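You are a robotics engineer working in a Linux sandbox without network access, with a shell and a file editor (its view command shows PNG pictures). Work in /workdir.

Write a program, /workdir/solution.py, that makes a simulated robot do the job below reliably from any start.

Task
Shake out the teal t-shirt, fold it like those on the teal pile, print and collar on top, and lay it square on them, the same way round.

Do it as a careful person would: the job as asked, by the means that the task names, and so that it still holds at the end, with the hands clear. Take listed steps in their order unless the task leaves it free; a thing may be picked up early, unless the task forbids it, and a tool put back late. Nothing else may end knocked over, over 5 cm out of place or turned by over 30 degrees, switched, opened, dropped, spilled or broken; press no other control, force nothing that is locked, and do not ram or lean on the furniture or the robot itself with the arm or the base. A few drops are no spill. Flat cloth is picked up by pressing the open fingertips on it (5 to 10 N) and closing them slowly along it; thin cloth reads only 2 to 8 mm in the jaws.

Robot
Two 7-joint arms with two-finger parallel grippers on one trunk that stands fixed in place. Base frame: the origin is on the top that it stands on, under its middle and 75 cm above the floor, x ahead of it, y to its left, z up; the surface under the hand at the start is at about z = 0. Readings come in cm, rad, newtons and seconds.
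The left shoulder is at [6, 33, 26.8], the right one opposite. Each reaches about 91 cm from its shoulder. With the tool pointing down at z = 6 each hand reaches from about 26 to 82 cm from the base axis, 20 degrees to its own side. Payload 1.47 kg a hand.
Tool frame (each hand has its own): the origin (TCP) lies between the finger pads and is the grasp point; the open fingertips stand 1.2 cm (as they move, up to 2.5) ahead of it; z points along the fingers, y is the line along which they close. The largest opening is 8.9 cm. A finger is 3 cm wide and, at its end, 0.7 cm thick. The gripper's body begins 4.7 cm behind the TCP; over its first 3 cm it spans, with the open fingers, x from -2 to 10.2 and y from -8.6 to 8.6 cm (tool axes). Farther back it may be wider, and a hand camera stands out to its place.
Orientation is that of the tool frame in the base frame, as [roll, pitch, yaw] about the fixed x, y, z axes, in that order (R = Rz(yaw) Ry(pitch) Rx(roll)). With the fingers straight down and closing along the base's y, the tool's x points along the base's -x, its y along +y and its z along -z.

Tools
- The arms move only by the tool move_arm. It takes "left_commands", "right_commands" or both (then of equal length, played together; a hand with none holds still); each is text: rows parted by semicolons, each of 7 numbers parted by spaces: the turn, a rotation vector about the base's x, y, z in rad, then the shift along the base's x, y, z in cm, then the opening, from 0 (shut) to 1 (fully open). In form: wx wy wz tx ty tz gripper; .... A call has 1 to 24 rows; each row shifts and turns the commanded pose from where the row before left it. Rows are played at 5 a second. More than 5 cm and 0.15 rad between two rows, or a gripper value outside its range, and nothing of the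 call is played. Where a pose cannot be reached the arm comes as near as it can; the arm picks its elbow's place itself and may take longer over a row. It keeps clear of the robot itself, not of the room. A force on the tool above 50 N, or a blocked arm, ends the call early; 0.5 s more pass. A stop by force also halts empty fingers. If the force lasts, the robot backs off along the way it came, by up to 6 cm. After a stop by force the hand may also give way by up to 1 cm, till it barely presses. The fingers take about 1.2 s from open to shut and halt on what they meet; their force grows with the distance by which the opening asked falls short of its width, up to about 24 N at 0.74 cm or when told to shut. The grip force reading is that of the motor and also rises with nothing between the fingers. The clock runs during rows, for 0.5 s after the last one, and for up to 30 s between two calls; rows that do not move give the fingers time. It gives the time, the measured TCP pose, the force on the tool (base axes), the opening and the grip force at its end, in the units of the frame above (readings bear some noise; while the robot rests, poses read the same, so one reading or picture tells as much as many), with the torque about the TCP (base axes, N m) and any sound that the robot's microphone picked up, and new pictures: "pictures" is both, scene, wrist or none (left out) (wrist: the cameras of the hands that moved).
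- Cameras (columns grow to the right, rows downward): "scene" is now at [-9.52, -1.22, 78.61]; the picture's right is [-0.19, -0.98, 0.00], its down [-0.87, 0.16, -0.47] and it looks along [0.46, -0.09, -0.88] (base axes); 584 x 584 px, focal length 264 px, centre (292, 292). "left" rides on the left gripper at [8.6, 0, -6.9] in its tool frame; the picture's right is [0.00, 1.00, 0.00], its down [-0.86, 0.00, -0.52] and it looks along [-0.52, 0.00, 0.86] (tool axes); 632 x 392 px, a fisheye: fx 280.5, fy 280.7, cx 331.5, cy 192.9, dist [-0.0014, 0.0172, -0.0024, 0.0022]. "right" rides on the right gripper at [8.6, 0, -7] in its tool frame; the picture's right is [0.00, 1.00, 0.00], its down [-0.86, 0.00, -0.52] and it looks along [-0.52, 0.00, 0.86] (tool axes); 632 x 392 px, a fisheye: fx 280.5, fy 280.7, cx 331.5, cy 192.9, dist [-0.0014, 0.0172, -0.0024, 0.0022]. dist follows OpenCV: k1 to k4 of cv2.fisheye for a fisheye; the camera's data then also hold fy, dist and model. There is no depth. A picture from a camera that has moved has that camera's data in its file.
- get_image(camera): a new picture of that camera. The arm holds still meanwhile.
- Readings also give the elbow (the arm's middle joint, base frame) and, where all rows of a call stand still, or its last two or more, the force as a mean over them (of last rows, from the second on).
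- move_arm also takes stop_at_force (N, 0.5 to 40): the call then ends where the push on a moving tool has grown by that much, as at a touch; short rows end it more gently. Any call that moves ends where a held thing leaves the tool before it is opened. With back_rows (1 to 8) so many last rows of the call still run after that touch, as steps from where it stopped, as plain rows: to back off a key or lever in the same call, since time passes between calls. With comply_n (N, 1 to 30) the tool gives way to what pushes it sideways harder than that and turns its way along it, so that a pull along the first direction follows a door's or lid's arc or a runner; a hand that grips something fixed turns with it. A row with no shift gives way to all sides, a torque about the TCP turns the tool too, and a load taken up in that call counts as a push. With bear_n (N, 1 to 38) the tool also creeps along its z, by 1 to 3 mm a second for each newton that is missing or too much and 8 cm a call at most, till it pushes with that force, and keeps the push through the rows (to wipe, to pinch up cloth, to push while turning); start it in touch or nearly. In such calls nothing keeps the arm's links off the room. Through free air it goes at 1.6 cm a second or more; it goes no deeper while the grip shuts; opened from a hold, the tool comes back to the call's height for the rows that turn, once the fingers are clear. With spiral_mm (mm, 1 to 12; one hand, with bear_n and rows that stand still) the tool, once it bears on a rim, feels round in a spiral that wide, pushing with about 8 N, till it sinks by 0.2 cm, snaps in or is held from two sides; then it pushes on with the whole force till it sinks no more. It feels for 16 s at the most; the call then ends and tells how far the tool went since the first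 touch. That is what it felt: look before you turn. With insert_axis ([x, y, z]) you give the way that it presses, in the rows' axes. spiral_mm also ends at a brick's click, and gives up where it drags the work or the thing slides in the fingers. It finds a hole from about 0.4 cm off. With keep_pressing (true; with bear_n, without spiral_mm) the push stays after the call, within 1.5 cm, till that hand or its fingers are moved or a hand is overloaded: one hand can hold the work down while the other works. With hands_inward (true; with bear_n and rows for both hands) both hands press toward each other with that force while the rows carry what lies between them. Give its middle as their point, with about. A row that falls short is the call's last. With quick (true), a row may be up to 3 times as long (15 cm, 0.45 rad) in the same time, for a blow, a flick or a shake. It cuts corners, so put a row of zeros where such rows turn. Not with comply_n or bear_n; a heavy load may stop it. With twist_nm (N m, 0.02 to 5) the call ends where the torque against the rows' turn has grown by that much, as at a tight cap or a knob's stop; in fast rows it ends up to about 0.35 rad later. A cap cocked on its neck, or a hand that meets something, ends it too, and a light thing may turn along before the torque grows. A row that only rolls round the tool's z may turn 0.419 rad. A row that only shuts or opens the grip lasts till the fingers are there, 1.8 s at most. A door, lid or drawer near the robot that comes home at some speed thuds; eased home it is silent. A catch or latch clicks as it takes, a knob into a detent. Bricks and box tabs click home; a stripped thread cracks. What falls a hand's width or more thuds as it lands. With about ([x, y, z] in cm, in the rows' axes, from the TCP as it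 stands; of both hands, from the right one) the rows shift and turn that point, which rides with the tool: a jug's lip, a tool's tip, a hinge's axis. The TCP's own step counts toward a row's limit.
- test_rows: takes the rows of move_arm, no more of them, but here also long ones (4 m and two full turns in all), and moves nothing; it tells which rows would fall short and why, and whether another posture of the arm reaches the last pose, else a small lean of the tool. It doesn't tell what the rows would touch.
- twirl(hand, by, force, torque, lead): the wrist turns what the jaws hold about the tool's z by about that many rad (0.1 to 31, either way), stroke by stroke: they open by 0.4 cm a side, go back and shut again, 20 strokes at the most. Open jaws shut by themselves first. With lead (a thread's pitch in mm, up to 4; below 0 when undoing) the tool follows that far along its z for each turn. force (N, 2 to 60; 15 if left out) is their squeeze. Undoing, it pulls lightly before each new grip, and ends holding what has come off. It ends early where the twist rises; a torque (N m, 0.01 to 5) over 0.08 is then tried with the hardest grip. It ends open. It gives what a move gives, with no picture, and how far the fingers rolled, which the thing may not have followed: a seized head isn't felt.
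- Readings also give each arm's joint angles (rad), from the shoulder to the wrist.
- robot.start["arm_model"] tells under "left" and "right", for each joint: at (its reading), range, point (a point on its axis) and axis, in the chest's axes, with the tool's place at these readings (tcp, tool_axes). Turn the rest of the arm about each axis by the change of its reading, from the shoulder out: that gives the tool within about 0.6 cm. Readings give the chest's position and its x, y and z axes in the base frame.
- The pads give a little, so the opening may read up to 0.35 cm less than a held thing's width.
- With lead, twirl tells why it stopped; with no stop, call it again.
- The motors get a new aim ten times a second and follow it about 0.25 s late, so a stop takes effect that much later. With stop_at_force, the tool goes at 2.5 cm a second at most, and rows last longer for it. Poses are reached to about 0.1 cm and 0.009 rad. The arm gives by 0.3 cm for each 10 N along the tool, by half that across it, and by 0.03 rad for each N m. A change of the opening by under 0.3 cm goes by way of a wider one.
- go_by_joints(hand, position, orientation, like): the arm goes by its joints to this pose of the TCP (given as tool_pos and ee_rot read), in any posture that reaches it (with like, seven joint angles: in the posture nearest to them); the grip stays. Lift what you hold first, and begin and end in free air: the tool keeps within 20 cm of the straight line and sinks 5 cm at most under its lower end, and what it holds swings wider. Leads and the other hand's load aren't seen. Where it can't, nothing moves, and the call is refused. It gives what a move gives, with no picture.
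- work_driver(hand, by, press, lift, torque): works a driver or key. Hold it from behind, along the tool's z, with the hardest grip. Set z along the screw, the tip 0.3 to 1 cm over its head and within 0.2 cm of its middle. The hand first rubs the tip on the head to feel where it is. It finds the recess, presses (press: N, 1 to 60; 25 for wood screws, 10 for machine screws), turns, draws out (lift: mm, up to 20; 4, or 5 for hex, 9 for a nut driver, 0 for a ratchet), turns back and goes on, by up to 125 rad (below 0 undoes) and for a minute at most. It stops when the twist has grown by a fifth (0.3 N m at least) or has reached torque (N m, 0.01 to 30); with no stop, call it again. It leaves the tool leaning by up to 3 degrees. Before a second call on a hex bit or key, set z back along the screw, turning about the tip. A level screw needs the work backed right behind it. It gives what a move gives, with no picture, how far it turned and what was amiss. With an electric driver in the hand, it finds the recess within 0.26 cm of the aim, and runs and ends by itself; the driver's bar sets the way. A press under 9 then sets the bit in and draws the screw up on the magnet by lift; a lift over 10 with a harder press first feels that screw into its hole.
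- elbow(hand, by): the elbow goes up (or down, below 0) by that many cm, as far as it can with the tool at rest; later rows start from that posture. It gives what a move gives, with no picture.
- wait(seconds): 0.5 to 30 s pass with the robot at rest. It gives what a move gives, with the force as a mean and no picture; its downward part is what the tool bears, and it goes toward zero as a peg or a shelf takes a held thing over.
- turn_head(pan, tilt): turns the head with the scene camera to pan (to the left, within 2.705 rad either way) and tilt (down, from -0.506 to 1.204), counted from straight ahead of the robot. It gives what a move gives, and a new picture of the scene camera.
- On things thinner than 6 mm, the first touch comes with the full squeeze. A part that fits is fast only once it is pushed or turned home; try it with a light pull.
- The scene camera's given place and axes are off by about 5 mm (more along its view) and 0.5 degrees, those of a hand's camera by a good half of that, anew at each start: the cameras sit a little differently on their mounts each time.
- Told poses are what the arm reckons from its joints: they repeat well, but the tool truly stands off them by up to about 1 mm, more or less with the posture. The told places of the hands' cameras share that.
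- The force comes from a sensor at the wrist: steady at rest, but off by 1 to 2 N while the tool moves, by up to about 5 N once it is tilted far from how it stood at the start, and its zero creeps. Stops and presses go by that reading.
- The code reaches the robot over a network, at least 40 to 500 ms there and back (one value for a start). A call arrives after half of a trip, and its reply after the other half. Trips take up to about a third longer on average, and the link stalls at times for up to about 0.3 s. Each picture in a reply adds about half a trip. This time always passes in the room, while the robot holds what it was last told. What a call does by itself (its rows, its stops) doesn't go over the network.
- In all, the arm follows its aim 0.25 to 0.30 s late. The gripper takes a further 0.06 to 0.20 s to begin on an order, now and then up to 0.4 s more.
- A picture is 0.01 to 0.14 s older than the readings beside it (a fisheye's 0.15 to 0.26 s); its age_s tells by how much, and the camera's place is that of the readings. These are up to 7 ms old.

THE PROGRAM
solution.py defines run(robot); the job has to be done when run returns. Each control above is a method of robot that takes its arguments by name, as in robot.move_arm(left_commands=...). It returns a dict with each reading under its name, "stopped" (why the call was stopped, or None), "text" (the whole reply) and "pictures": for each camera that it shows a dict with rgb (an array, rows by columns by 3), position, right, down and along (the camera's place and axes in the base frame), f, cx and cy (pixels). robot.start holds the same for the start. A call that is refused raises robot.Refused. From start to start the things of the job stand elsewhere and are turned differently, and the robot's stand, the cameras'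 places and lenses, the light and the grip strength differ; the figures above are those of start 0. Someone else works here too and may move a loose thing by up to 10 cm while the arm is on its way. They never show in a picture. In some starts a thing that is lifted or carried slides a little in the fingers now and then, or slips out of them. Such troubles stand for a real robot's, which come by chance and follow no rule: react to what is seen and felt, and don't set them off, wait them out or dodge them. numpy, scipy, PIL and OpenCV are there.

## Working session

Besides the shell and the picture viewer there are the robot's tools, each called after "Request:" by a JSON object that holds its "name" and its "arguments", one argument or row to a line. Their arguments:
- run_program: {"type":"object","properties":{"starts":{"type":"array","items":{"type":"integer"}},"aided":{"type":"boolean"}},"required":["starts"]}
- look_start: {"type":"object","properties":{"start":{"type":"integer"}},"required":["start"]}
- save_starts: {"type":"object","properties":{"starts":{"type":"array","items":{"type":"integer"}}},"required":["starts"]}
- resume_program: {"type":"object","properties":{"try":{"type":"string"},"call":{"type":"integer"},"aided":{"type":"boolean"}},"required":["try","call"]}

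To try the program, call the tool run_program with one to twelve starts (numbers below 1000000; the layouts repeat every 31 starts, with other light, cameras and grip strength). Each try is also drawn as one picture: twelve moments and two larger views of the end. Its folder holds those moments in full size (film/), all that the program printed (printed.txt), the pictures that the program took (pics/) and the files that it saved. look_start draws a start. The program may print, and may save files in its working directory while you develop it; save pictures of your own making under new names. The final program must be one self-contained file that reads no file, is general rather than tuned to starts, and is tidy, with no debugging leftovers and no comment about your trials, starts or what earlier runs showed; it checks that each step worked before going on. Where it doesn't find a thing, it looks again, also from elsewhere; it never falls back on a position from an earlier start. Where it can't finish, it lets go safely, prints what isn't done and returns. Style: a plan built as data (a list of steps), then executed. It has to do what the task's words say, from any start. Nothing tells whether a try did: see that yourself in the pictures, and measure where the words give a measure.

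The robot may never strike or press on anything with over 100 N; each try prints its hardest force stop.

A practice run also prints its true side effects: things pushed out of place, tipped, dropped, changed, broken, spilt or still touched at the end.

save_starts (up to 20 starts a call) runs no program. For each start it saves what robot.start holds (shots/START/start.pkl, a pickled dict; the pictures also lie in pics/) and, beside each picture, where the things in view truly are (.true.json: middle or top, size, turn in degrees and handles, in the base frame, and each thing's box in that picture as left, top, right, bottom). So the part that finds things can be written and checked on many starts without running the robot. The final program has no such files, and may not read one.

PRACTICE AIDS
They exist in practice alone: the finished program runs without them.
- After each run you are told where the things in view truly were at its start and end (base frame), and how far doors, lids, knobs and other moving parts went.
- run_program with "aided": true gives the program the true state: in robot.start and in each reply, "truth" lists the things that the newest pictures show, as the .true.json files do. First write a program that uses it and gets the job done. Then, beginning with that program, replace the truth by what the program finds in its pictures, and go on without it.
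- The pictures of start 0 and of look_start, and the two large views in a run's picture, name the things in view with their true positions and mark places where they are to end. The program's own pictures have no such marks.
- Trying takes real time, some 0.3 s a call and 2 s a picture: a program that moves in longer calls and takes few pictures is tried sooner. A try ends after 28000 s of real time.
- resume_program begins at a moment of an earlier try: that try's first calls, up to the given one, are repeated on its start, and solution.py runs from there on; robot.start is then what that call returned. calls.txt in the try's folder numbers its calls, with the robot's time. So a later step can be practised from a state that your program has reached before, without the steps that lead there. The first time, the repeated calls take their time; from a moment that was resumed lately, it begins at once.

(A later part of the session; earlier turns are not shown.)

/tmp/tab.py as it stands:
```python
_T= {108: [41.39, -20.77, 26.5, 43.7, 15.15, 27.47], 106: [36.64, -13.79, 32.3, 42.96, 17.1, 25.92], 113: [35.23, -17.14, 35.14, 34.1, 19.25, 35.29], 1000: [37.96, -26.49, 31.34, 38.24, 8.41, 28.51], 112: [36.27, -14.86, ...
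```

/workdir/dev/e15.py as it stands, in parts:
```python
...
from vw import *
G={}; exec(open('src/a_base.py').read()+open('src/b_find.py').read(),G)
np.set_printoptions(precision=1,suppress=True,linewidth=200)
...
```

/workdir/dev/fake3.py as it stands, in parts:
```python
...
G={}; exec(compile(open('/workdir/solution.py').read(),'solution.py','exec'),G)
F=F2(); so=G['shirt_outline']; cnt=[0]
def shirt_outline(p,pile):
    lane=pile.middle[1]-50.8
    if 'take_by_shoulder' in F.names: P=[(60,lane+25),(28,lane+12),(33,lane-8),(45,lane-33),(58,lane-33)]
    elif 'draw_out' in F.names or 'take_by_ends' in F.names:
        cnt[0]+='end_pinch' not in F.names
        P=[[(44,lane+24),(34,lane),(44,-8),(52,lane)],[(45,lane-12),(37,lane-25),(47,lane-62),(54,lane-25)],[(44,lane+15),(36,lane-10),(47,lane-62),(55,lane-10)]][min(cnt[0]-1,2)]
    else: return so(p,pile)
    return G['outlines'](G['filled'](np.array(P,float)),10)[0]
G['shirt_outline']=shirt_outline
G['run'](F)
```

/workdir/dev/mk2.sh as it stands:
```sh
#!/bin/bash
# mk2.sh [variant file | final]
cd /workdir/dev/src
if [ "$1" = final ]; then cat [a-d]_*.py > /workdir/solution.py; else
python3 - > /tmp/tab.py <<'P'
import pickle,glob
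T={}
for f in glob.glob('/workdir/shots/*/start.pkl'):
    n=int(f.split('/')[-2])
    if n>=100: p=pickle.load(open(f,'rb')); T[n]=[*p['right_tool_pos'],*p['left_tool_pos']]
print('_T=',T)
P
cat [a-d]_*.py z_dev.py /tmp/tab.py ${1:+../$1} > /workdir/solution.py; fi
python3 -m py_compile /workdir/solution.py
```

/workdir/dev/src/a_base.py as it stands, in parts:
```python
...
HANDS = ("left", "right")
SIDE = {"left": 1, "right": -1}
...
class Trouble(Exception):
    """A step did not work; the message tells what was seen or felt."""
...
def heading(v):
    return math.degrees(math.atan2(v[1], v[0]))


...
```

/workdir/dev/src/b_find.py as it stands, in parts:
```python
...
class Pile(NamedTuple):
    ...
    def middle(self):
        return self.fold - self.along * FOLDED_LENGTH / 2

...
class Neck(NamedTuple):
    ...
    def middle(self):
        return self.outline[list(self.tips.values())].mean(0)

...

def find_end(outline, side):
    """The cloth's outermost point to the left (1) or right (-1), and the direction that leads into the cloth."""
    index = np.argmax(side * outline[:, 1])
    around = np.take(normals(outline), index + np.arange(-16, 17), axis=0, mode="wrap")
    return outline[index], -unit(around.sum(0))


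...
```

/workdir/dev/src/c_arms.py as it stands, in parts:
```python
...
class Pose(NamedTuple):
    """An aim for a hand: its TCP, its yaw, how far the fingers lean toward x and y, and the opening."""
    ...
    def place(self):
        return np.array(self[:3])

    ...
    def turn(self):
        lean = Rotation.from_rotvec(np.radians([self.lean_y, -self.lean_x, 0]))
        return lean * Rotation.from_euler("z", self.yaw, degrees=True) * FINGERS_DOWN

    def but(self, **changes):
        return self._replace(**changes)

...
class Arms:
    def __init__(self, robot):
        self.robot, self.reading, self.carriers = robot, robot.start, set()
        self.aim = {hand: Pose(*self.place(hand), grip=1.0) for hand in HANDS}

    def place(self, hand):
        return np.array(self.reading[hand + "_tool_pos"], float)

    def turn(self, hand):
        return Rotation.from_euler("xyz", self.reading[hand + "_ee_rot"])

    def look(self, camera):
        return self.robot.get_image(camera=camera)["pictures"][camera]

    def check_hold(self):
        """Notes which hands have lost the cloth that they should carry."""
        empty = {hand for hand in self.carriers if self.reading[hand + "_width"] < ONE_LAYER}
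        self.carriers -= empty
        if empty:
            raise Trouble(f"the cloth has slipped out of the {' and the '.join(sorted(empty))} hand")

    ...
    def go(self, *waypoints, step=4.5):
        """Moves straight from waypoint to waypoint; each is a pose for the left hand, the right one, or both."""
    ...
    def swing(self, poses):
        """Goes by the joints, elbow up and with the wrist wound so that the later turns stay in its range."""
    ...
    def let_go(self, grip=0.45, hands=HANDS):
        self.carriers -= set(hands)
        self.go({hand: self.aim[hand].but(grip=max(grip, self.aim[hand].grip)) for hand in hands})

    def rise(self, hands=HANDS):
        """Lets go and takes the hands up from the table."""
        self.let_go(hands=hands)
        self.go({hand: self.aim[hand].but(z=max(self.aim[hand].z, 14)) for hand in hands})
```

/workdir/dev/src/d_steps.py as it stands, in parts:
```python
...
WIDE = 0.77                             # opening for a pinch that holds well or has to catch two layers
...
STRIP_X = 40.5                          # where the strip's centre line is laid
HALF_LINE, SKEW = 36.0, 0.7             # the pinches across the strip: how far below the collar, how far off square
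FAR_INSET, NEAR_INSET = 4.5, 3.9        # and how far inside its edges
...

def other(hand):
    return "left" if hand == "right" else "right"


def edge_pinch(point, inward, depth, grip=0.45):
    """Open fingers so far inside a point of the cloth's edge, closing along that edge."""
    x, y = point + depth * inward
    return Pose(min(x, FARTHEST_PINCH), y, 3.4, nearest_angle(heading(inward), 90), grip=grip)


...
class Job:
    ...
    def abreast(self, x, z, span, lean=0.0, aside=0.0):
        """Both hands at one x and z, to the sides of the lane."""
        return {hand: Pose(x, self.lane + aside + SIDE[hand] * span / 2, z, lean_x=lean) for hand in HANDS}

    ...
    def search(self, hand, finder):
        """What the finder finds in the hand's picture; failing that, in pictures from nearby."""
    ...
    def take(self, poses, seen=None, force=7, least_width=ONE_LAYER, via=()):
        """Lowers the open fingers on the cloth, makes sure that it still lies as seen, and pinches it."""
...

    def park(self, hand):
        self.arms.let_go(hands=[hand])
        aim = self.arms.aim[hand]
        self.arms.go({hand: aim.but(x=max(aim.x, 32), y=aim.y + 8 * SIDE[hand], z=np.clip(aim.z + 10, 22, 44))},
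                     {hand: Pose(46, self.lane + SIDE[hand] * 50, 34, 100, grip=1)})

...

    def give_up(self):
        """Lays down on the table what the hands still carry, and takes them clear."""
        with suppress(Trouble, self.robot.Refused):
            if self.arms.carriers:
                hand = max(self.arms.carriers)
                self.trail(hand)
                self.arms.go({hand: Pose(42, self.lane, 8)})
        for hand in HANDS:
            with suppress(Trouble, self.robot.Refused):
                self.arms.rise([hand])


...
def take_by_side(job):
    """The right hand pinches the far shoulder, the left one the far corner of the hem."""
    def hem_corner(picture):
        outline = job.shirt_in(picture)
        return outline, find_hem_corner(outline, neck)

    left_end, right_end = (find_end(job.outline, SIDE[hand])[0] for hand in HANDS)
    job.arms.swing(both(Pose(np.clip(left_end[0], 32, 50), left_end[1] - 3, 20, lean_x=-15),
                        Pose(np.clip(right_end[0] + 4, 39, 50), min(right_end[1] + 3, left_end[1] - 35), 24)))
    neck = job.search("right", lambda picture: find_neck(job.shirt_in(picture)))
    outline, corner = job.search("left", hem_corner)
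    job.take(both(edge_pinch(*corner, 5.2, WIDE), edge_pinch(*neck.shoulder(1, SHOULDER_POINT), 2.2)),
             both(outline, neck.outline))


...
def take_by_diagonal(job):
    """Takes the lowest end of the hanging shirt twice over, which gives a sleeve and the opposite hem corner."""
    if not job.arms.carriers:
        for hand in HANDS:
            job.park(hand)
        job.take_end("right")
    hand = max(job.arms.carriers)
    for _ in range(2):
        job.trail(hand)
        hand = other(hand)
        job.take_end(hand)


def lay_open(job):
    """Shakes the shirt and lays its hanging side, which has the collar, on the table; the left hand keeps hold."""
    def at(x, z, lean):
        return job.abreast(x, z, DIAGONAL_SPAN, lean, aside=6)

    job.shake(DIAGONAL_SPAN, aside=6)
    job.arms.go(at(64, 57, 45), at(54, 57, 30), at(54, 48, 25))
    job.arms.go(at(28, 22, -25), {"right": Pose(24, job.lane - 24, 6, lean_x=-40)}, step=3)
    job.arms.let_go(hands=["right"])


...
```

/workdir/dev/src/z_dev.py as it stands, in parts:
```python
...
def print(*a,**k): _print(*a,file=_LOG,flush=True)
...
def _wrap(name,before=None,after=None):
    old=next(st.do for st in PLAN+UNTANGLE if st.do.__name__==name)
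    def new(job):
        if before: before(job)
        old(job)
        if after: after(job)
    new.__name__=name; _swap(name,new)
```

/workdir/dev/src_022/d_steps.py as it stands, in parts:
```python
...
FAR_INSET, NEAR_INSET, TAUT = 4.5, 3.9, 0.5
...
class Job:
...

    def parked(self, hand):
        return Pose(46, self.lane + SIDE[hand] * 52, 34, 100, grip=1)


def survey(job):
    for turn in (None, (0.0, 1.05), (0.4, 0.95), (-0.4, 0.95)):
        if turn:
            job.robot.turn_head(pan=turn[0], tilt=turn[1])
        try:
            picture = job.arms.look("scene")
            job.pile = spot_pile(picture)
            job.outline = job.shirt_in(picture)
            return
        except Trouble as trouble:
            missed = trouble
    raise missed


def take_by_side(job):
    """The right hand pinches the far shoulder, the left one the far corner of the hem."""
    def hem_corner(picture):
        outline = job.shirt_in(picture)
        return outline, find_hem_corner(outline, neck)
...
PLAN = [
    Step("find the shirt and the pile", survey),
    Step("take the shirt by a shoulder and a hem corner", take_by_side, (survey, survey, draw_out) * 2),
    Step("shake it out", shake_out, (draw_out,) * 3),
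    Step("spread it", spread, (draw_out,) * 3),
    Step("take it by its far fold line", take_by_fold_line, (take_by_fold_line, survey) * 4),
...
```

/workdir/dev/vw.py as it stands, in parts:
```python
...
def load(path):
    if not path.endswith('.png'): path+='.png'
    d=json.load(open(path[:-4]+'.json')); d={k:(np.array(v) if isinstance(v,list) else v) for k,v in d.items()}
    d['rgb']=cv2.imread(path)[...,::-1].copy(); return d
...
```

```bash
cd /workdir/dev; python3 - <<'P'
import json,glob
for s in range(105,125):
    T=json.load(open(glob.glob(f'/workdir/shots/{s}/pics/*scene*.true.json')[0]))['things']
    print(s,[(t['name'][:8],t['centre'][:2]) for t in T if t['name']!='teal t-shirt'][:1],[ (t['name'],t['centre'],t.get('size')) for t in T if 'teal' not in t['name']])
P
cat > v7.py <<'P'
DROP={105:('left','spread'),106:('right','spread'),107:('right','fold_sides'),108:('none','take_by_side'),111:('left','fold_sides'),114:('right','spread')}
FOLD={113:{},115:dict(LEFT_IN=28),116:dict(FAR_INSET=3.7,NEAR_INSET=3.4),117:dict(LEFT_IN=28,FAR_INSET=3.7,NEAR_INSET=3.4),118:dict(TAUT=1.5),119:dict(LEFT_IN=28,TAUT=1.5)}
def _variant(S,proxy):
    V=FOLD.get(S,{}); globals().update(V); print('variant',' '.join(f'{k[:6]}={v}' for k,v in V.items()))
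    drop=DROP.get(S); done=[]
    def hook(tag,name,kw):
        if drop and proxy.t>175: raise _Enough
        if not drop and tag in ('take_by_diagonal','take_off_pile'): raise _Enough
        if name=='move_arm' and tag in('take_by_diagonal','lay_open','take_by_shoulder') and max(kw.get(h+'_commands','').count(';') for h in HANDS)>6: kw['pictures']='scene'
    proxy.hook=hook
    def induce(job):
        if done: return
        done.append(1); a=job.arms
        if drop[0]=='none': raise Trouble('induced')
        if drop[1]=='fold_sides': a.go(job.abreast(50,20,job.span),job.abreast(49.5,54,job.span+2,20))
        a.let_go(hands=[drop[0]]); raise Trouble('induced')
    if drop:
        if drop[0]=='none': PLAN[1]=PLAN[1]._replace(again_from=(take_by_diagonal,survey,survey,take_by_diagonal))
        _wrap(drop[1],before=induce)
        def stop(job):
            if done: raise _Enough
        _wrap('take_by_fold_line',after=stop)
    def side(job):
        a=job.arms; y=job.pile.middle[1]
        a.go({'right':Pose(38,y-27,15,90,0,25,1)}); a.look('right')
        a.go({'right':Pose(44,y-45,26,90,0,0,1)})
        for s in (-1,1):
            a.go({'left':Pose(42,y+s*14,30,180,grip=1)}); a.look('left')
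    _wrap('inspect',before=side)
P
python3 - <<'P'
s=open('/workdir/dev/fake3.py').read()
a=s.index("def shirt_outline(p,pile):"); b=s.index("G['shirt_outline']=")
s=s[:a]+'''def shirt_outline(p,pile):
    lane=pile.middle[1]-50.8
    if 'take_by_shoulder' in F.names:
        P=np.array([(0,1.7),(4,1.35),(7.4,0),(18.5,4.5),(35.5,16),(22,68),(-35.5,16),(-18.5,4.5),(-7.4,0),(-4,1.35)]); r=P-(35.5,16); u=r@(-.746,.666); v=-(r@(.666,.746))
        P=np.c_[9+np.abs(v),lane-27+u]
    elif 'take_end' in F.names: P=[(44,9),(36,-4),(44,-17),(52,-4)]
    else: return so(p,pile)
    return G['outlines'](G['filled'](np.array(P,float)),10)[0]
'''+s[b:]
open('/workdir/dev/fake3.py','w').write(s)
P
./mk2.sh v7.py; cd /tmp; for s in 105 106 108 117; do echo == $s; python3 /workdir/dev/fake3.py $s 0 | grep -v '^#' | tail -12;  tail -1 /tmp/log.txt; done; python3 /workdir/dev/fake3.py 105 0 >/dev/null; cut -c1-170 /tmp/log.txt | head -70
```

```text
105 [('folded t', [36.7, 41.4])] []
106 [('folded t', [36.7, 41.4])] []
107 [('folded t', [36.7, 41.4])] [('circuit card', [26.9, -51.5, 4.0], [2.8, 0.7, 5.2])]
108 [('folded t', [36.7, 41.4])] [('circuit card', [26.9, -51.5, 4.0], [2.8, 0.7, 5.2]), ('microphone capsule', [19.8, -51.5, 3.4], [1.0, 3.0, 4.0])]
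109 [('folded t', [36.7, 41.4])] []
110 [('folded t', [36.6, 41.4])] []
111 [('folded t', [36.7, 36.4])] [('circuit card', [26.9, -56.5, 4.0], [2.8, 0.7, 5.2])]
112 [('folded t', [36.7, 41.4])] []
113 [('folded t', [36.6, 41.4])] []
114 [('folded t', [36.7, 36.4])] []
115 [('folded t', [36.7, 41.4])] []
116 [('folded t', [36.7, 41.4])] [('circuit card', [26.9, -51.5, 4.0], [2.8, 0.7, 5.2])]
117 [('folded t', [36.7, 41.4])] []
118 [('folded t', [36.7, 41.4])] []
119 [('folded t', [36.7, 41.4])] [('circuit card', [26.9, -51.5, 4.0], [2.8, 0.7, 5.2])]
120 [('folded t', [36.6, 41.4])] []
121 [('folded t', [36.7, 41.4])] []
122 [('folded t', [36.7, 41.4])] []
123 [('folded t', [36.7, 41.4])] []
124 [('folded t', [36.7, 41.4])] []
== 105
   !! right short 0.0 q7 2.44 q4 1.97
   !! left short 0.3 q7 1.03 q4 1.87
enough
== 106
   !! left short 0.3 q7 1.03 q4 1.87
   !! right short 0.0 q7 2.44 q4 1.97
enough
== 108
   !! right short 3.5 q7 3.05 q4 2.31
   !! right short 3.6 q7 3.05 q4 2.30
   !! right short 6.2 q7 3.05 q4 1.80
   !! right short 0.1 q7 3.05 q4 1.80
   !! right short 0.3 q7 3.05 q4 1.78
   !! left short 0.3 q7 1.03 q4 1.87
   !! right short 0.4 q7 3.05 q4 1.99
   !! right short 5.0 q7 3.05 q4 2.29
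   !! right short 3.5 q7 3.05 q4 2.31
   !! right short 5.2 q7 3.05 q4 2.31
   !! right short 0.2 q7 3.05 q4 1.84
   !! right short 0.1 q7 3.05 q4 1.86

== 117
   !! left short 0.0 q7 2.43 q4 2.11
   !! right short 0.0 q7 2.77 q4 1.36
   !! left short 0.0 q7 2.42 q4 1.85
   !! right short 0.0 q7 2.76 q4 1.53
The shirt lies folded on the pile.
layout 105
variant 
#1 survey look scene
#2 [3.0/0] take_by_side go_by_joints: l[32.  15.2 20. ] w8.87 F[0. 0. 0.] e[ 3 35 56] q7 -1.1 r[ 37.6 -11.3  34.4] w8.87 F[0. 0. 0.] e[  4 -38  56] q7 -2.4 
#3 [6.0/0] take_by_side go_by_joints: l[32.  15.2 20. ] w8.87 F[0. 0. 0.] e[ 3 35 56] q7 -1.1 r[ 39.  -26.6  24. ] w8.87 F[0. 0. 0.] e[ -2 -35  55] q7 1.8 
#4 take_by_side look right
neck [ 25.1 -27.9]
#5 take_by_side look left
#6 [8.0/0] take_by_side : l[31.6 12.7  3.4] w6.83 F[0. 0. 0.] e[ 9 30 56] q7 -0.9 r[ 43.8 -26.7   3.4] w3.99 F[0. 0. 0.] e[ 14 -32  55] q7 1.7 
#7 take_by_side look left
#8 take_by_side look right
#9 [9.6/0] take_by_side pinch: l[31.6 12.7  3.4] w0.70 F[0. 0. 0.] e[ 9 30 56] q7 -0.9 r[ 43.8 -26.7   3.4] w0.70 F[0. 0. 0.] e[ 14 -32  55] q7 1.7 
#10 [14.0/0] shake_out : l[68.  18.8 52. ] w0.70 F[0. 0. 0.] e[13 31 56] q7 -1.2 r[ 68.  -36.9  52. ] w0.70 F[0. 0. 0.] e[ 11 -33  56] q7 1.5 
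#11 [16.6/0] shake_out : l[68.  18.8 40. ] w0.70 F[0. 0. 0.] e[12 31 56] q7 -1.1 r[ 68.  -36.9  40. ] w0.70 F[0. 0. 0.] e[ 10 -33  56] q7 1.4 
#12 [17.6/0] ? : l[68.  18.8 40. ] w3.99 F[0. 0. 0.] e[12 31 56] q7 -1.1 r[ 68.  -36.9  40. ] w0.70 F[0. 0. 0.] e[ 10 -33  56] q7 1.4 
Could not spread it: induced.
#13 [18.6/0] take_by_diagonal : l[68.  18.8 40. ] w3.99 F[0. 0. 0.] e[12 31 56] q7 -1.1 r[ 68.  -36.9  40. ] w0.70 F[0. 0. 0.] e[ 10 -33  56] q7 1.4 
#14 [21.2/0] take_by_diagonal : l[46. 41. 34.] w8.87 F[0. 0. 0.] e[ 4 33 57] q7 -1.6 r[ 68.  -36.9  40. ] w0.70 F[0. 0. 0.] e[ 10 -33  56] q7 1.4 
#15 [24.8/0] take_by_diagonal : l[46. 41. 34.] w8.87 F[0. 0. 0.] e[ 4 33 57] q7 -1.6 r[46.  -3.1 71.2] w0.70 F[0. 0. 0.] e[  5 -34  57] q7 2.2 
#16 [28.4/0] take_by_diagonal : l[46. 41. 34.] w8.87 F[0. 0. 0.] e[ 4 33 57] q7 -1.6 r[ 44. -21.  40.] w0.70 F[0. 0. 0.] e[  0 -35  56] q7 1.9 
#17 [30.6/0] take_by_diagonal : l[44. 12. 28.] w6.83 F[0. 0. 0.] e[ 7 33 57] q7 -1.1 r[ 44. -21.  40.] w0.70 F[0. 0. 0.] e[  0 -35  56] q7 1.9 
#18 take_by_diagonal look left
#19 [32.8/0] take_by_diagonal : l[43.8  4.2  3.4] w6.83 F[0. 0. 0.] e[18 24 53] q7 -1.0 r[ 44. -21.  40.] w0.70 F[0. 0. 0.] e[  0 -35  56] q7 1.9 
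#20 [34.4/0] take_by_diagonal pinch: l[43.8  4.2  3.4] w0.70 F[0. 0. 0.] e[18 24 53] q7 -1.0 r[ 44. -21.  40.] w0.70 F[0. 0. 0.] e[  0 -35  56] q7 1.9 
#21 [35.4/0] take_by_diagonal : l[43.8  4.2  3.4] w0.70 F[0. 0. 0.] e[18 24 53] q7 -1.0 r[ 44. -21.  40.] w3.99 F[0. 0. 0.] e[  0 -35  56] q7 1.9 
#22 [38.2/1] take_by_diagonal : l[43.8  4.2  3.4] w0.70 F[0. 0. 0.] e[18 24 53] q7 -1.0 r[ 46.  -59.1  34. ] w8.87 F[0. 0. 0.] e[ 10 -36  56] q7 0.8 
#23 [42.0/1] take_by_diagonal : l[43.4 -6.5 63.9] w0.70 F[0. 0. 0.] e[ 8 30 56] q7 -0.7 r[ 46.  -59.1  34. ] w8.87 F[0. 0. 0.] e[ 10 -36  56] q7 0.8 
#24 [45.8/1] take_by_diagonal : l[44. 13. 40.] w0.70 F[0. 0. 0.] e[ 4 34 56] q7 -1.0 r[ 46.  -59.1  34. ] w8.87 F[0. 0. 0.] e[ 10 -36  56] q7 0.8 
#25 [48.4/1] take_by_diagonal : l[44. 13. 40.] w0.70 F[0. 0. 0.] e[ 4 34 56] q7 -1.0 r[ 44. -20.  28.] w6.83 F[0. 0. 0.] e[  4 -34  56] q7 1.9 
#26 take_by_diagonal look right
#27 [50.6/1] take_by_diagonal : l[44. 13. 40.] w0.70 F[0. 0. 0.] e[ 4 34 56] q7 -1.0 r[ 44.  -12.4   3.4] w6.83 F[0. 0. 0.] e[ 17 -27  54] q7 2.1 
#28 [52.2/1] take_by_diagonal pinch: l[44. 13. 40.] w0.70 F[0. 0. 0.] e[ 4 34 56] q7 -1.0 r[ 44.  -12.4   3.4] w0.70 F[0. 0. 0.] e[ 17 -27  54] q7 2.1 
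#29 [56.6/1] lay_open : l[68. 30. 52.] w0.70 F[0. 0. 0.] e[11 33 56] q7 -1.5 r[ 68.  -36.1  52. ] w0.70 F[0. 0. 0.] e[ 11 -33  56] q7 1.5 
#30 [59.2/1] lay_open : l[68. 30. 40.] w0.70 F[0. 0. 0.] e[10 33 56] q7 -1.5 r[ 68. -36.  40.] w0.70 F[0. 0. 0.] e[ 10 -33  56] q7 1.5 
#31 [61.8/1] lay_open : l[54. 30. 48.] w0.70 F[0. 0. 0.] e[ 3 33 56] q7 -1.5 r[ 54. -36.  48.] w0.70 F[0. 0. 0.] e[  3 -33  56] q7 1.5 
#32 [66.4/1] lay_open : l[28. 30. 22.] w0.70 F[0. 0. 0.] e[-3 34 55] q7 -1.5 r[ 24. -33.   6.] w0.70 F[0. 0. 0.] e[ 11 -33  56] q7 1.6 
#33 [67.4/1] lay_open : l[28. 30. 22.] w0.70 F[0. 0. 0.] e[-3 34 55] q7 -1.5 r[ 24. -33.   6.] w3.99 F[0. 0. 0.] e[ 11 -33  56] q7 1.6 
#34 [70.2/1] take_by_shoulder : l[28. 30. 22.] w0.70 F[0. 0. 0.] e[-3 34 55] q7 -1.5 r[ 46.  -15.1  34. ] w3.99 F[0. 0. 0.] e[  7 -32  57] q7 2.0 
#35 take_by_shoulder look right
neck [ 44.6 -20.2]
#36 [73.6/1] take_by_shoulder : l[28. 30. 22.] w0.70 F[0. 0. 0.] e[-3 34 55] q7 -1.5 r[51.5 -2.6  3.4] w3.99 F[0. 0. 0.] e[ 22 -22  50] q7 0.9 
#37 [75.2/1] take_by_shoulder pinch: l[28. 30. 22.] w0.70 F[0. 0. 0.] e[-3 34 55] q7 -1.5 r[51.5 -2.6  3.4] w0.70 F[0. 0. 0.] e[ 22 -22  50] q7 0.9 
#38 [80.4/1] shake_out : l[68.  18.9 52. ] w0.70 F[0. 0. 0.] e[13 31 56] q7 -1.2 r[ 68.  -36.9  52. ] w0.70 F[0. 0. 0.] e[ 11 -33  56] q7 1.5 
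#39 [83.0/1] shake_out : l[68.  18.9 40. ] w0.70 F[0. 0. 0.] e[12 31 56] q7 -1.1 r[ 68.  -36.9  40. ] w0.70 F[0. 0. 0.] e[ 10 -33  56] q7 1.4 
#40 [87.4/1] spread : l[18.9 18.9  5. ] w0.70 F[0. 0. 0.] e[10 31 56] q7 -1.3 r[ 23.5 -36.9   5. ] w0.70 F[0. 0. 0.] e[ 12 -34  56] q7 1.5 
#41 [88.4/1] spread : l[18.9 18.9  5. ] w3.99 F[0. 0. 0.] e[10 31 56] q7 -1.3 r[ 23.5 -36.9   5. ] w3.99 F[0. 0. 0.] e[ 12 -34  56] q7 1.5 
#42 [89.6/1] spread : l[21.9 18.9 11. ] w3.99 F[0. 0. 0.] e[ 7 32 57] q7 -1.3 r[ 26.5 -36.9  11. ] w3.99 F[0. 0. 0.] e[  9 -33  56] q7 1.5 
#43 [91.8/1] take_by_fold_line : l[43. 17. 30.] w3.99 F[0. 0. 0.] e[ 4 34 56] q7 -1.2 r[ 43.  -35.1  37. ] w3.99 F[0. 0. 0.] e[  1 -33  56] q7 1.5 
#44 take_by_fold_line look right
neck [ 37.  -44.6]
#45 take_by_fold_line look left
#46 [94.4/1] take_by_fold_line : l[50.1 18.3  3.4] w4.43 F[0. 0. 0.] e[19 29 53] q7 -1.3 r[ 48.9 -39.9   3.4] w3.99 F[0. 0. 0.] e[ 18 -35  54] q7 1.4 
#47 take_by_fold_line look left
#48 take_by_fold_line look right
#49 [96.0/1] take_by_fold_line pinch: l[50.1 18.3  3.4] w0.70 F[0. 0. 0.] e[19 29 53] q7 -1.3 r[ 48.9 -39.9   3.4] w0.70 F[0. 0. 0.] e[ 18 -35  54] q7 1.4 
enoughTraceback (most recent call last):
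  File "/workdir/dev/fake3.py", line 30, in <module>
    G['run'](F)
    ~~~~~~~~^^^
  File "solution.py", line 924, in run
    try: _run(p)
         ~~~~^^^
  File "solution.py", line 878, in run
    step.do(job)
    ~~~~~~~^^^^^
  File "solution.py", line 823, in lay_open
    job.arms.go(at(28, 22, -25), {"right": Pose(24, job.lane - 24, 6, lean_x=-40)}, step=3)
    ~~~~~~~~~~~^^^^^^^^^^^^^^^^^^^^^^^^^^^^^^^^^^^^^^^^^^^^^^^^^^^^^^^^^^^^^^^^^^^^^^^^^^^^
  File "solution.py", line 464, in go
    self.play(paths)
    ~~~~~~~~~^^^^^^^
  File "solution.py", line 441, in play
    self.send({hand: path[:size] for hand, path in paths.items()}, **options)
    ~~~~~~~~~^^^^^^^^^^^^^^^^^^^^^^^^^^^^^^^^^^^^^^^^^^^^^^^^^^^^^^^^^^^^^^^^
  File "solution.py", line 431, in send
    self.reading = self.robot.move_arm(**options)
                   ~~~~~~~~~~~~~~~~~~~^^^^^^^^^^^
  File "solution.py", line 905, in call
    try: L=f(**kw)
           ~^^^^^^
  File "/workdir/dev/fake.py", line 18, in move_arm
    x,R=fk(h,s.q[h])[:2]; rows=[[float(v) for v in r.split()] for r in kw[h+'_commands'].split(';')]; assert len(rows)<=24
                                                                                                             ^^^^^^^^^^^^^
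AssertionError
```

```bash
cd /workdir/dev; python3 - <<'P'
s=open('src/b_find.py').read()
a=s.index('def find_end('); b=s.index('    around = np.take')
s=s[:a]+'''def find_end(outline, outward):
    """The cloth's outermost point in a direction, and the direction that leads from there into the cloth."""
    index = np.argmax(outline @ outward)
'''+s[b:]
open('src/b_find.py','w').write(s)
s=open('src/d_steps.py').read()
s=s.replace("find_end(job.outline, SIDE[hand])[0]","find_end(job.outline, (0, SIDE[hand]))[0]")
a=s.index('    def park('); b=s.index('    def give_up(')
s=s[:a]+'''    def parked(self, hand):
        return Pose(46, self.lane + SIDE[hand] * 50, 34, 100, grip=1)

    def trail(self):
        """Lets the shirt hang from one hand and lays its lowest end on the table; gives the hand that is free for it."""
        hand, free = ("right", "left") if "right" in self.arms.carriers else ("left", "right")
        self.arms.let_go(hands=[free])
        aim, side = self.arms.aim[free], SIDE[hand]
        self.arms.go({free: aim.but(x=max(aim.x, 32), y=aim.y - 8 * side, z=np.clip(aim.z + 10, 22, 44))},
                     {free: self.parked(free)})
        aim = self.arms.aim[hand]
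        self.arms.go({hand: aim.but(x=np.clip(aim.x, 44, 56), z=max(aim.z, 45), lean_x=20)},
                     {hand: Pose(43, TRAIL_Y - 11 * side, 79, 90, 50, -45 * side)},
                     {hand: Pose(44, TRAIL_Y + 17 * side, 40, 90, 10)})
        return free

    def take_end(self, hand, outward):
        self.arms.go({hand: Pose(44, TRAIL_Y + 16 * SIDE[hand], 28, grip=WIDE)})
        outline = self.search(hand, self.shirt_in)
        self.take({hand: edge_pinch(*find_end(outline, outward), 4.5, WIDE)})

'''+s[b:]
s=s.replace('''                hand = max(self.arms.carriers)
                self.trail(hand)
                self.arms.go({hand: Pose(42, self.lane, 8)})
''','''                self.trail()
                self.arms.go({hand: Pose(42, self.lane, 8) for hand in self.arms.carriers})
''')
a=s.index('    if not job.arms.carriers:\n        for hand'); b=s.index('def lay_open')
s=s[:a]+'''    if not job.arms.carriers:
        job.arms.rise()
        job.arms.swing({hand: job.parked(hand) for hand in HANDS})
        job.take_end("right", (1, -1))
    for _ in range(2):
        hand = job.trail()
        job.take_end(hand, (0, SIDE[hand]))
        job.arms.carriers = {hand}
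    job.arms.carriers = set(HANDS)


'''+s[b:]
s=s.replace('''def other(hand):
    return "left" if hand == "right" else "right"


''','')
s=s.replace("HALF_LINE, SKEW","TRAIL_Y = -4                            # the y about which a hanging shirt is laid down\nHALF_LINE, SKEW")
open('src/d_steps.py','w').write(s)
P
sed -n '/def take_by_diagonal/,/def lay_open/p' src/d_steps.py
```

```text
def take_by_diagonal(job):
    """Takes the lowest end of the hanging shirt twice over, which gives a sleeve and the opposite hem corner."""
    if not job.arms.carriers:
        job.arms.rise()
        job.arms.swing({hand: job.parked(hand) for hand in HANDS})
        job.take_end("right", (1, -1))
    for _ in range(2):
        hand = job.trail()
        job.take_end(hand, (0, SIDE[hand]))
        job.arms.carriers = {hand}
    job.arms.carriers = set(HANDS)


def lay_open(job):
```

```bash
cd /workdir/dev; python3 - <<'P'
s=open('src/d_steps.py').read()
s=s.replace('''    def trail(self):
        """Lets the shirt hang from one hand and lays its lowest end on the table; gives the hand that is free for it."""
        hand, free = ("right", "left") if "right" in self.arms.carriers else ("left", "right")
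''','''    def trail(self, hand, free):
        """Lets the shirt hang from one hand and lays its lowest end on the table, on the free hand's side."""
''').replace('''17 * side, 40, 90, 10)})
        return free
''','''17 * side, 40, 90, 10)})
''').replace('''                self.trail()
                self.arms.go({hand: Pose(42, self.lane, 8) for hand in self.arms.carriers})
''','''                hand, free = self.arms.carrier_first()
                self.trail(hand, free)
                self.arms.go({hand: Pose(42, self.lane, 8)})
''').replace('''    for _ in range(2):
        hand = job.trail()
        job.take_end(hand, (0, SIDE[hand]))
        job.arms.carriers = {hand}
    job.arms.carriers = set(HANDS)
''','''    hands = job.arms.carrier_first()
    for hand, free in (hands, hands[::-1]):
        job.trail(hand, free)
        job.take_end(free, (0, SIDE[free]))
''')
open('src/d_steps.py','w').write(s)
s=open('src/c_arms.py').read()
s=s.replace('''    def check_hold(self):''','''    def carrier_first(self):
        return HANDS[::-1] if "right" in self.carriers else HANDS

    def check_hold(self):''')
open('src/c_arms.py','w').write(s)
P
./mk2.sh v7.py; cd /tmp; for s in 105 106 107 108 111 114 117; do echo == $s; python3 /workdir/dev/fake3.py $s 0 2>&1| grep -v '^#' | tail -12;  grep -E '^(Could|Not)' /tmp/log.txt; done
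```

```text
== 105
   !! right short 0.0 q7 2.44 q4 1.97
   !! left short 0.3 q7 1.03 q4 1.87
Could not spread it: induced.
== 106
   !! left short 0.3 q7 1.03 q4 1.87
   !! right short 0.0 q7 2.44 q4 1.97
Could not spread it: induced.
== 107
   !! left short 27.8 q7 1.37 q4 1.44
   !! left short 29.0 q7 1.59 q4 0.42
   !! right short 0.0 q7 2.44 q4 1.97
Could not fold its sides under: induced.
Could not take it by opposite corners: the left hand fell short of its aim.
== 108
   !! left short 0.0 q7 2.53 q4 2.12
   !! right short 1.5 q7 3.05 q4 2.28
   !! right short 2.2 q7 3.05 q4 2.08
   !! right short 0.0 q7 2.44 q4 1.97
   !! left short 0.3 q7 1.03 q4 1.87
Could not take the shirt by a shoulder and a hem corner: induced.
== 111
   !! right short 0.0 q7 2.44 q4 1.97
   !! left short 0.3 q7 1.03 q4 1.87
Could not fold its sides under: induced.
== 114
   !! left short 0.3 q7 1.03 q4 1.87
   !! right short 0.0 q7 2.44 q4 1.97
Could not spread it: induced.
== 117
   !! left short 0.0 q7 2.43 q4 2.11
   !! right short 0.0 q7 2.77 q4 1.36
   !! left short 0.0 q7 2.42 q4 1.85
   !! right short 0.0 q7 2.76 q4 1.53
```

```bash
cd /workdir/dev; sed -i 's/TRAIL_Y - 11 \* side, 79, 90, 50, -45 \* side/TRAIL_Y - 11 * side, 77, 90, 52, -45 * side/' src/d_steps.py; ./mk2.sh v7.py; cd /tmp; python3 /workdir/dev/fake3.py 107 0;  python3 /workdir/dev/fake3.py 108 0 ; cut -c1-170 /tmp/log.txt | head -20; cat /workdir/dev/kin.py
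```

```text
   !! right short 0.0 q7 2.47 q4 1.97
   !! left short 0.0 q7 2.53 q4 2.12
   !! right short 1.5 q7 3.05 q4 2.28
   !! right short 2.2 q7 3.05 q4 2.08
   !! right short 0.0 q7 2.47 q4 1.97
layout 108
variant 
#1 survey look scene
Could not take the shirt by a shoulder and a hem corner: induced.
#2 [3.0/0] take_by_diagonal : l[43.7 15.2 27.5] w8.87 F[0. 0. 0.] e[ 5 33 57] q7 -1.1 r[ 41.4 -21.   28. ] w8.87 F[0. 0. 0.] e[ 35 -34  19] q7 -3.1 
#3 [4.0/0] take_by_diagonal : l[43.7 15.1 27.5] w8.87 F[0. 0. 0.] e[ 5 33 57] q7 -1.1 r[ 41.7 -22.1  28.1] w8.87 F[0. 0. 0.] e[ 35 -35  19] q7 -3.1 
#4 [7.0/0] take_by_diagonal go_by_joints: l[46.  40.9 34. ] w8.87 F[0. 0. 0.] e[ 4 33 57] q7 -1.6 r[ 41.7 -22.1  28.1] w8.87 F[0. 0. 0.] e[ 35 -35  19] q7 -3.1 
#5 [10.0/0] take_by_diagonal go_by_joints: l[46.  40.9 34. ] w8.87 F[0. 0. 0.] e[ 4 33 57] q7 -1.6 r[ 46. -59.  34.] w8.87 F[0. 0. 0.] e[ 10 -36  56] q7 0.8 
#6 [12.6/0] take_by_diagonal : l[46.  40.9 34. ] w8.87 F[0. 0. 0.] e[ 4 33 57] q7 -1.6 r[ 44. -20.  28.] w6.83 F[0. 0. 0.] e[  4 -34  56] q7 1.9 
#7 take_by_diagonal look right
#8 [14.8/0] take_by_diagonal : l[46.  40.9 34. ] w8.87 F[0. 0. 0.] e[ 4 33 57] q7 -1.6 r[ 43.8 -12.4   3.4] w6.83 F[0. 0. 0.] e[ 16 -27  54] q7 2.0 
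#9 [16.4/0] take_by_diagonal pinch: l[46.  40.9 34. ] w8.87 F[0. 0. 0.] e[ 4 33 57] q7 -1.6 r[ 43.8 -12.4   3.4] w0.70 F[0. 0. 0.] e[ 16 -27  54] q7 2.0 
#10 [17.4/0] take_by_diagonal : l[46.  40.9 34. ] w8.87 F[0. 0. 0.] e[ 4 33 57] q7 -1.6 r[ 43.8 -12.4   3.4] w0.70 F[0. 0. 0.] e[ 16 -27  54] q7 2.0 
#11 [19.4/0] take_by_diagonal : l[46. 41. 34.] w8.87 F[0. 0. 0.] e[ 4 33 57] q7 -1.6 r[ 43.8 -12.4   3.4] w0.70 F[0. 0. 0.] e[ 16 -27  54] q7 2.0 
#12 [23.2/0] take_by_diagonal : l[46. 41. 34.] w8.87 F[0. 0. 0.] e[ 4 33 57] q7 -1.6 r[43.4 -1.6 62.8] w0.70 F[0. 0. 0.] e[  3 -35  56] q7 2.3 
#13 [27.0/1] take_by_diagonal : l[46. 41. 34.] w8.87 F[0. 0. 0.] e[ 4 33 57] q7 -1.6 r[ 44. -21.  40.] w0.70 F[0. 0. 0.] e[  0 -35  56] q7 1.9 
#14 [29.2/1] take_by_diagonal : l[44. 12. 28.] w6.83 F[0. 0. 0.] e[ 7 33 57] q7 -1.1 r[ 44. -21.  40.] w0.70 F[0. 0. 0.] e[  0 -35  56] q7 1.9 
#15 take_by_diagonal look left
#16 [31.4/1] take_by_diagonal : l[43.8  4.2  3.4] w6.83 F[0. 0. 0.] e[18 24 53] q7 -1.0 r[ 44. -21.  40.] w0.70 F[0. 0. 0.] e[  0 -35  56] q7 1.9 
#17 [33.0/1] take_by_diagonal pinch: l[43.8  4.2  3.4] w0.70 F[0. 0. 0.] e[18 24 53] q7 -1.0 r[ 44. -21.  40.] w0.70 F[0. 0. 0.] e[  0 -35  56] q7 1.9 
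import numpy as np, pickle, math
from scipy.spatial.transform import Rotation as Rot
AM=pickle.load(open('/workdir/shots/0/start.pkl','rb'))['arm_model']
CH=np.array([0,0,26.8])
def rod(a,t):
    K=np.array([[0,-a[2],a[1]],[a[2],0,-a[0]],[-a[1],a[0],0]]); return np.eye(3)+math.sin(t)*K+(1-math.cos(t))*K@K
def fk(h,q):
    m=AM[h]; R=np.eye(3); t=np.zeros(3); P=[];A=[]
    for p,a,q0,qi in zip(m['point'],m['axis'],m['at'],q):
        p=np.array(p);a=np.array(a);a=a/np.linalg.norm(a)
        P.append(R@p+t+CH);A.append(R@a)
        r=rod(a,qi-q0); t=t+R@(p-r@p); R=R@r
    return R@np.array(m['tcp'])+t+CH, R@np.array(m['tool_axes']).T, np.array(P),np.array(A)
def ikstep(h,q,p,Rm,null=None,it=30):
    q=np.array(q,float); rg=np.array(AM[h]['range'])
    for _ in range(it):
        x,R,P,A=fk(h,q)
        e=np.r_[(p-x)/100,Rot.from_matrix(Rm@R.T).as_rotvec()]
        J=np.vstack([np.cross(A,(x-P)/100).T,A.T])
        Ji=J.T@np.linalg.inv(J@J.T+1e-5*np.eye(6))
        d=Ji@e
        if null is not None: d+=(np.eye(7)-Ji@J)@null(q)
        q=np.clip(q+d*min(1,.3/(np.abs(d).max()+1e-9)),rg[:,0],rg[:,1])
        if np.abs(e).max()<1e-4 and (null is None or np.abs(d).max()<1e-3): break
    x,R,P,A=fk(h,q)
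    return q,np.linalg.norm(p-x)
```

```bash
cd /workdir/dev; python3 - <<'P'
s=open('src/c_arms.py').read()
s=s.replace('''        self.aim = {hand: Pose(*self.place(hand), grip=1.0) for hand in HANDS}
''','''        self.aim = {hand: Pose(*self.place(hand), heading(self.turn(hand).apply([-1, 0, 0])), grip=1.0) for hand in HANDS}
''')
open('src/c_arms.py','w').write(s)
P
./mk2.sh v7.py; cd /tmp; for s in 105 106 107 108 111 114 117; do echo == $s; python3 /workdir/dev/fake3.py $s 0 2>&1| grep -v '^#' | tail -12;  grep -E '^(Could|Not|The|enough)' /tmp/log.txt; done
```

```text
== 105
   !! right short 0.0 q7 2.47 q4 1.97
Could not spread it: induced.
enough
== 106
   !! right short 0.0 q7 2.47 q4 1.97
Could not spread it: induced.
enough
== 107
   !! right short 0.0 q7 2.47 q4 1.97
Could not fold its sides under: induced.
enough
== 108
   !! left short 0.0 q7 2.67 q4 2.12
   !! right short 0.0 q7 2.72 q4 2.28
   !! left short 0.0 q7 2.69 q4 2.12
   !! right short 0.0 q7 2.79 q4 2.28
   !! right short 0.0 q7 2.47 q4 1.97
Could not take the shirt by a shoulder and a hem corner: induced.
enough
== 111
   !! right short 0.0 q7 2.47 q4 1.97
Could not fold its sides under: induced.
enough
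== 114
   !! right short 0.0 q7 2.47 q4 1.97
Could not spread it: induced.
enough
== 117
   !! left short 0.0 q7 2.43 q4 2.11
   !! right short 0.0 q7 2.77 q4 1.36
   !! left short 0.0 q7 2.42 q4 1.85
   !! right short 0.0 q7 2.76 q4 1.53
The shirt lies folded on the pile.
```

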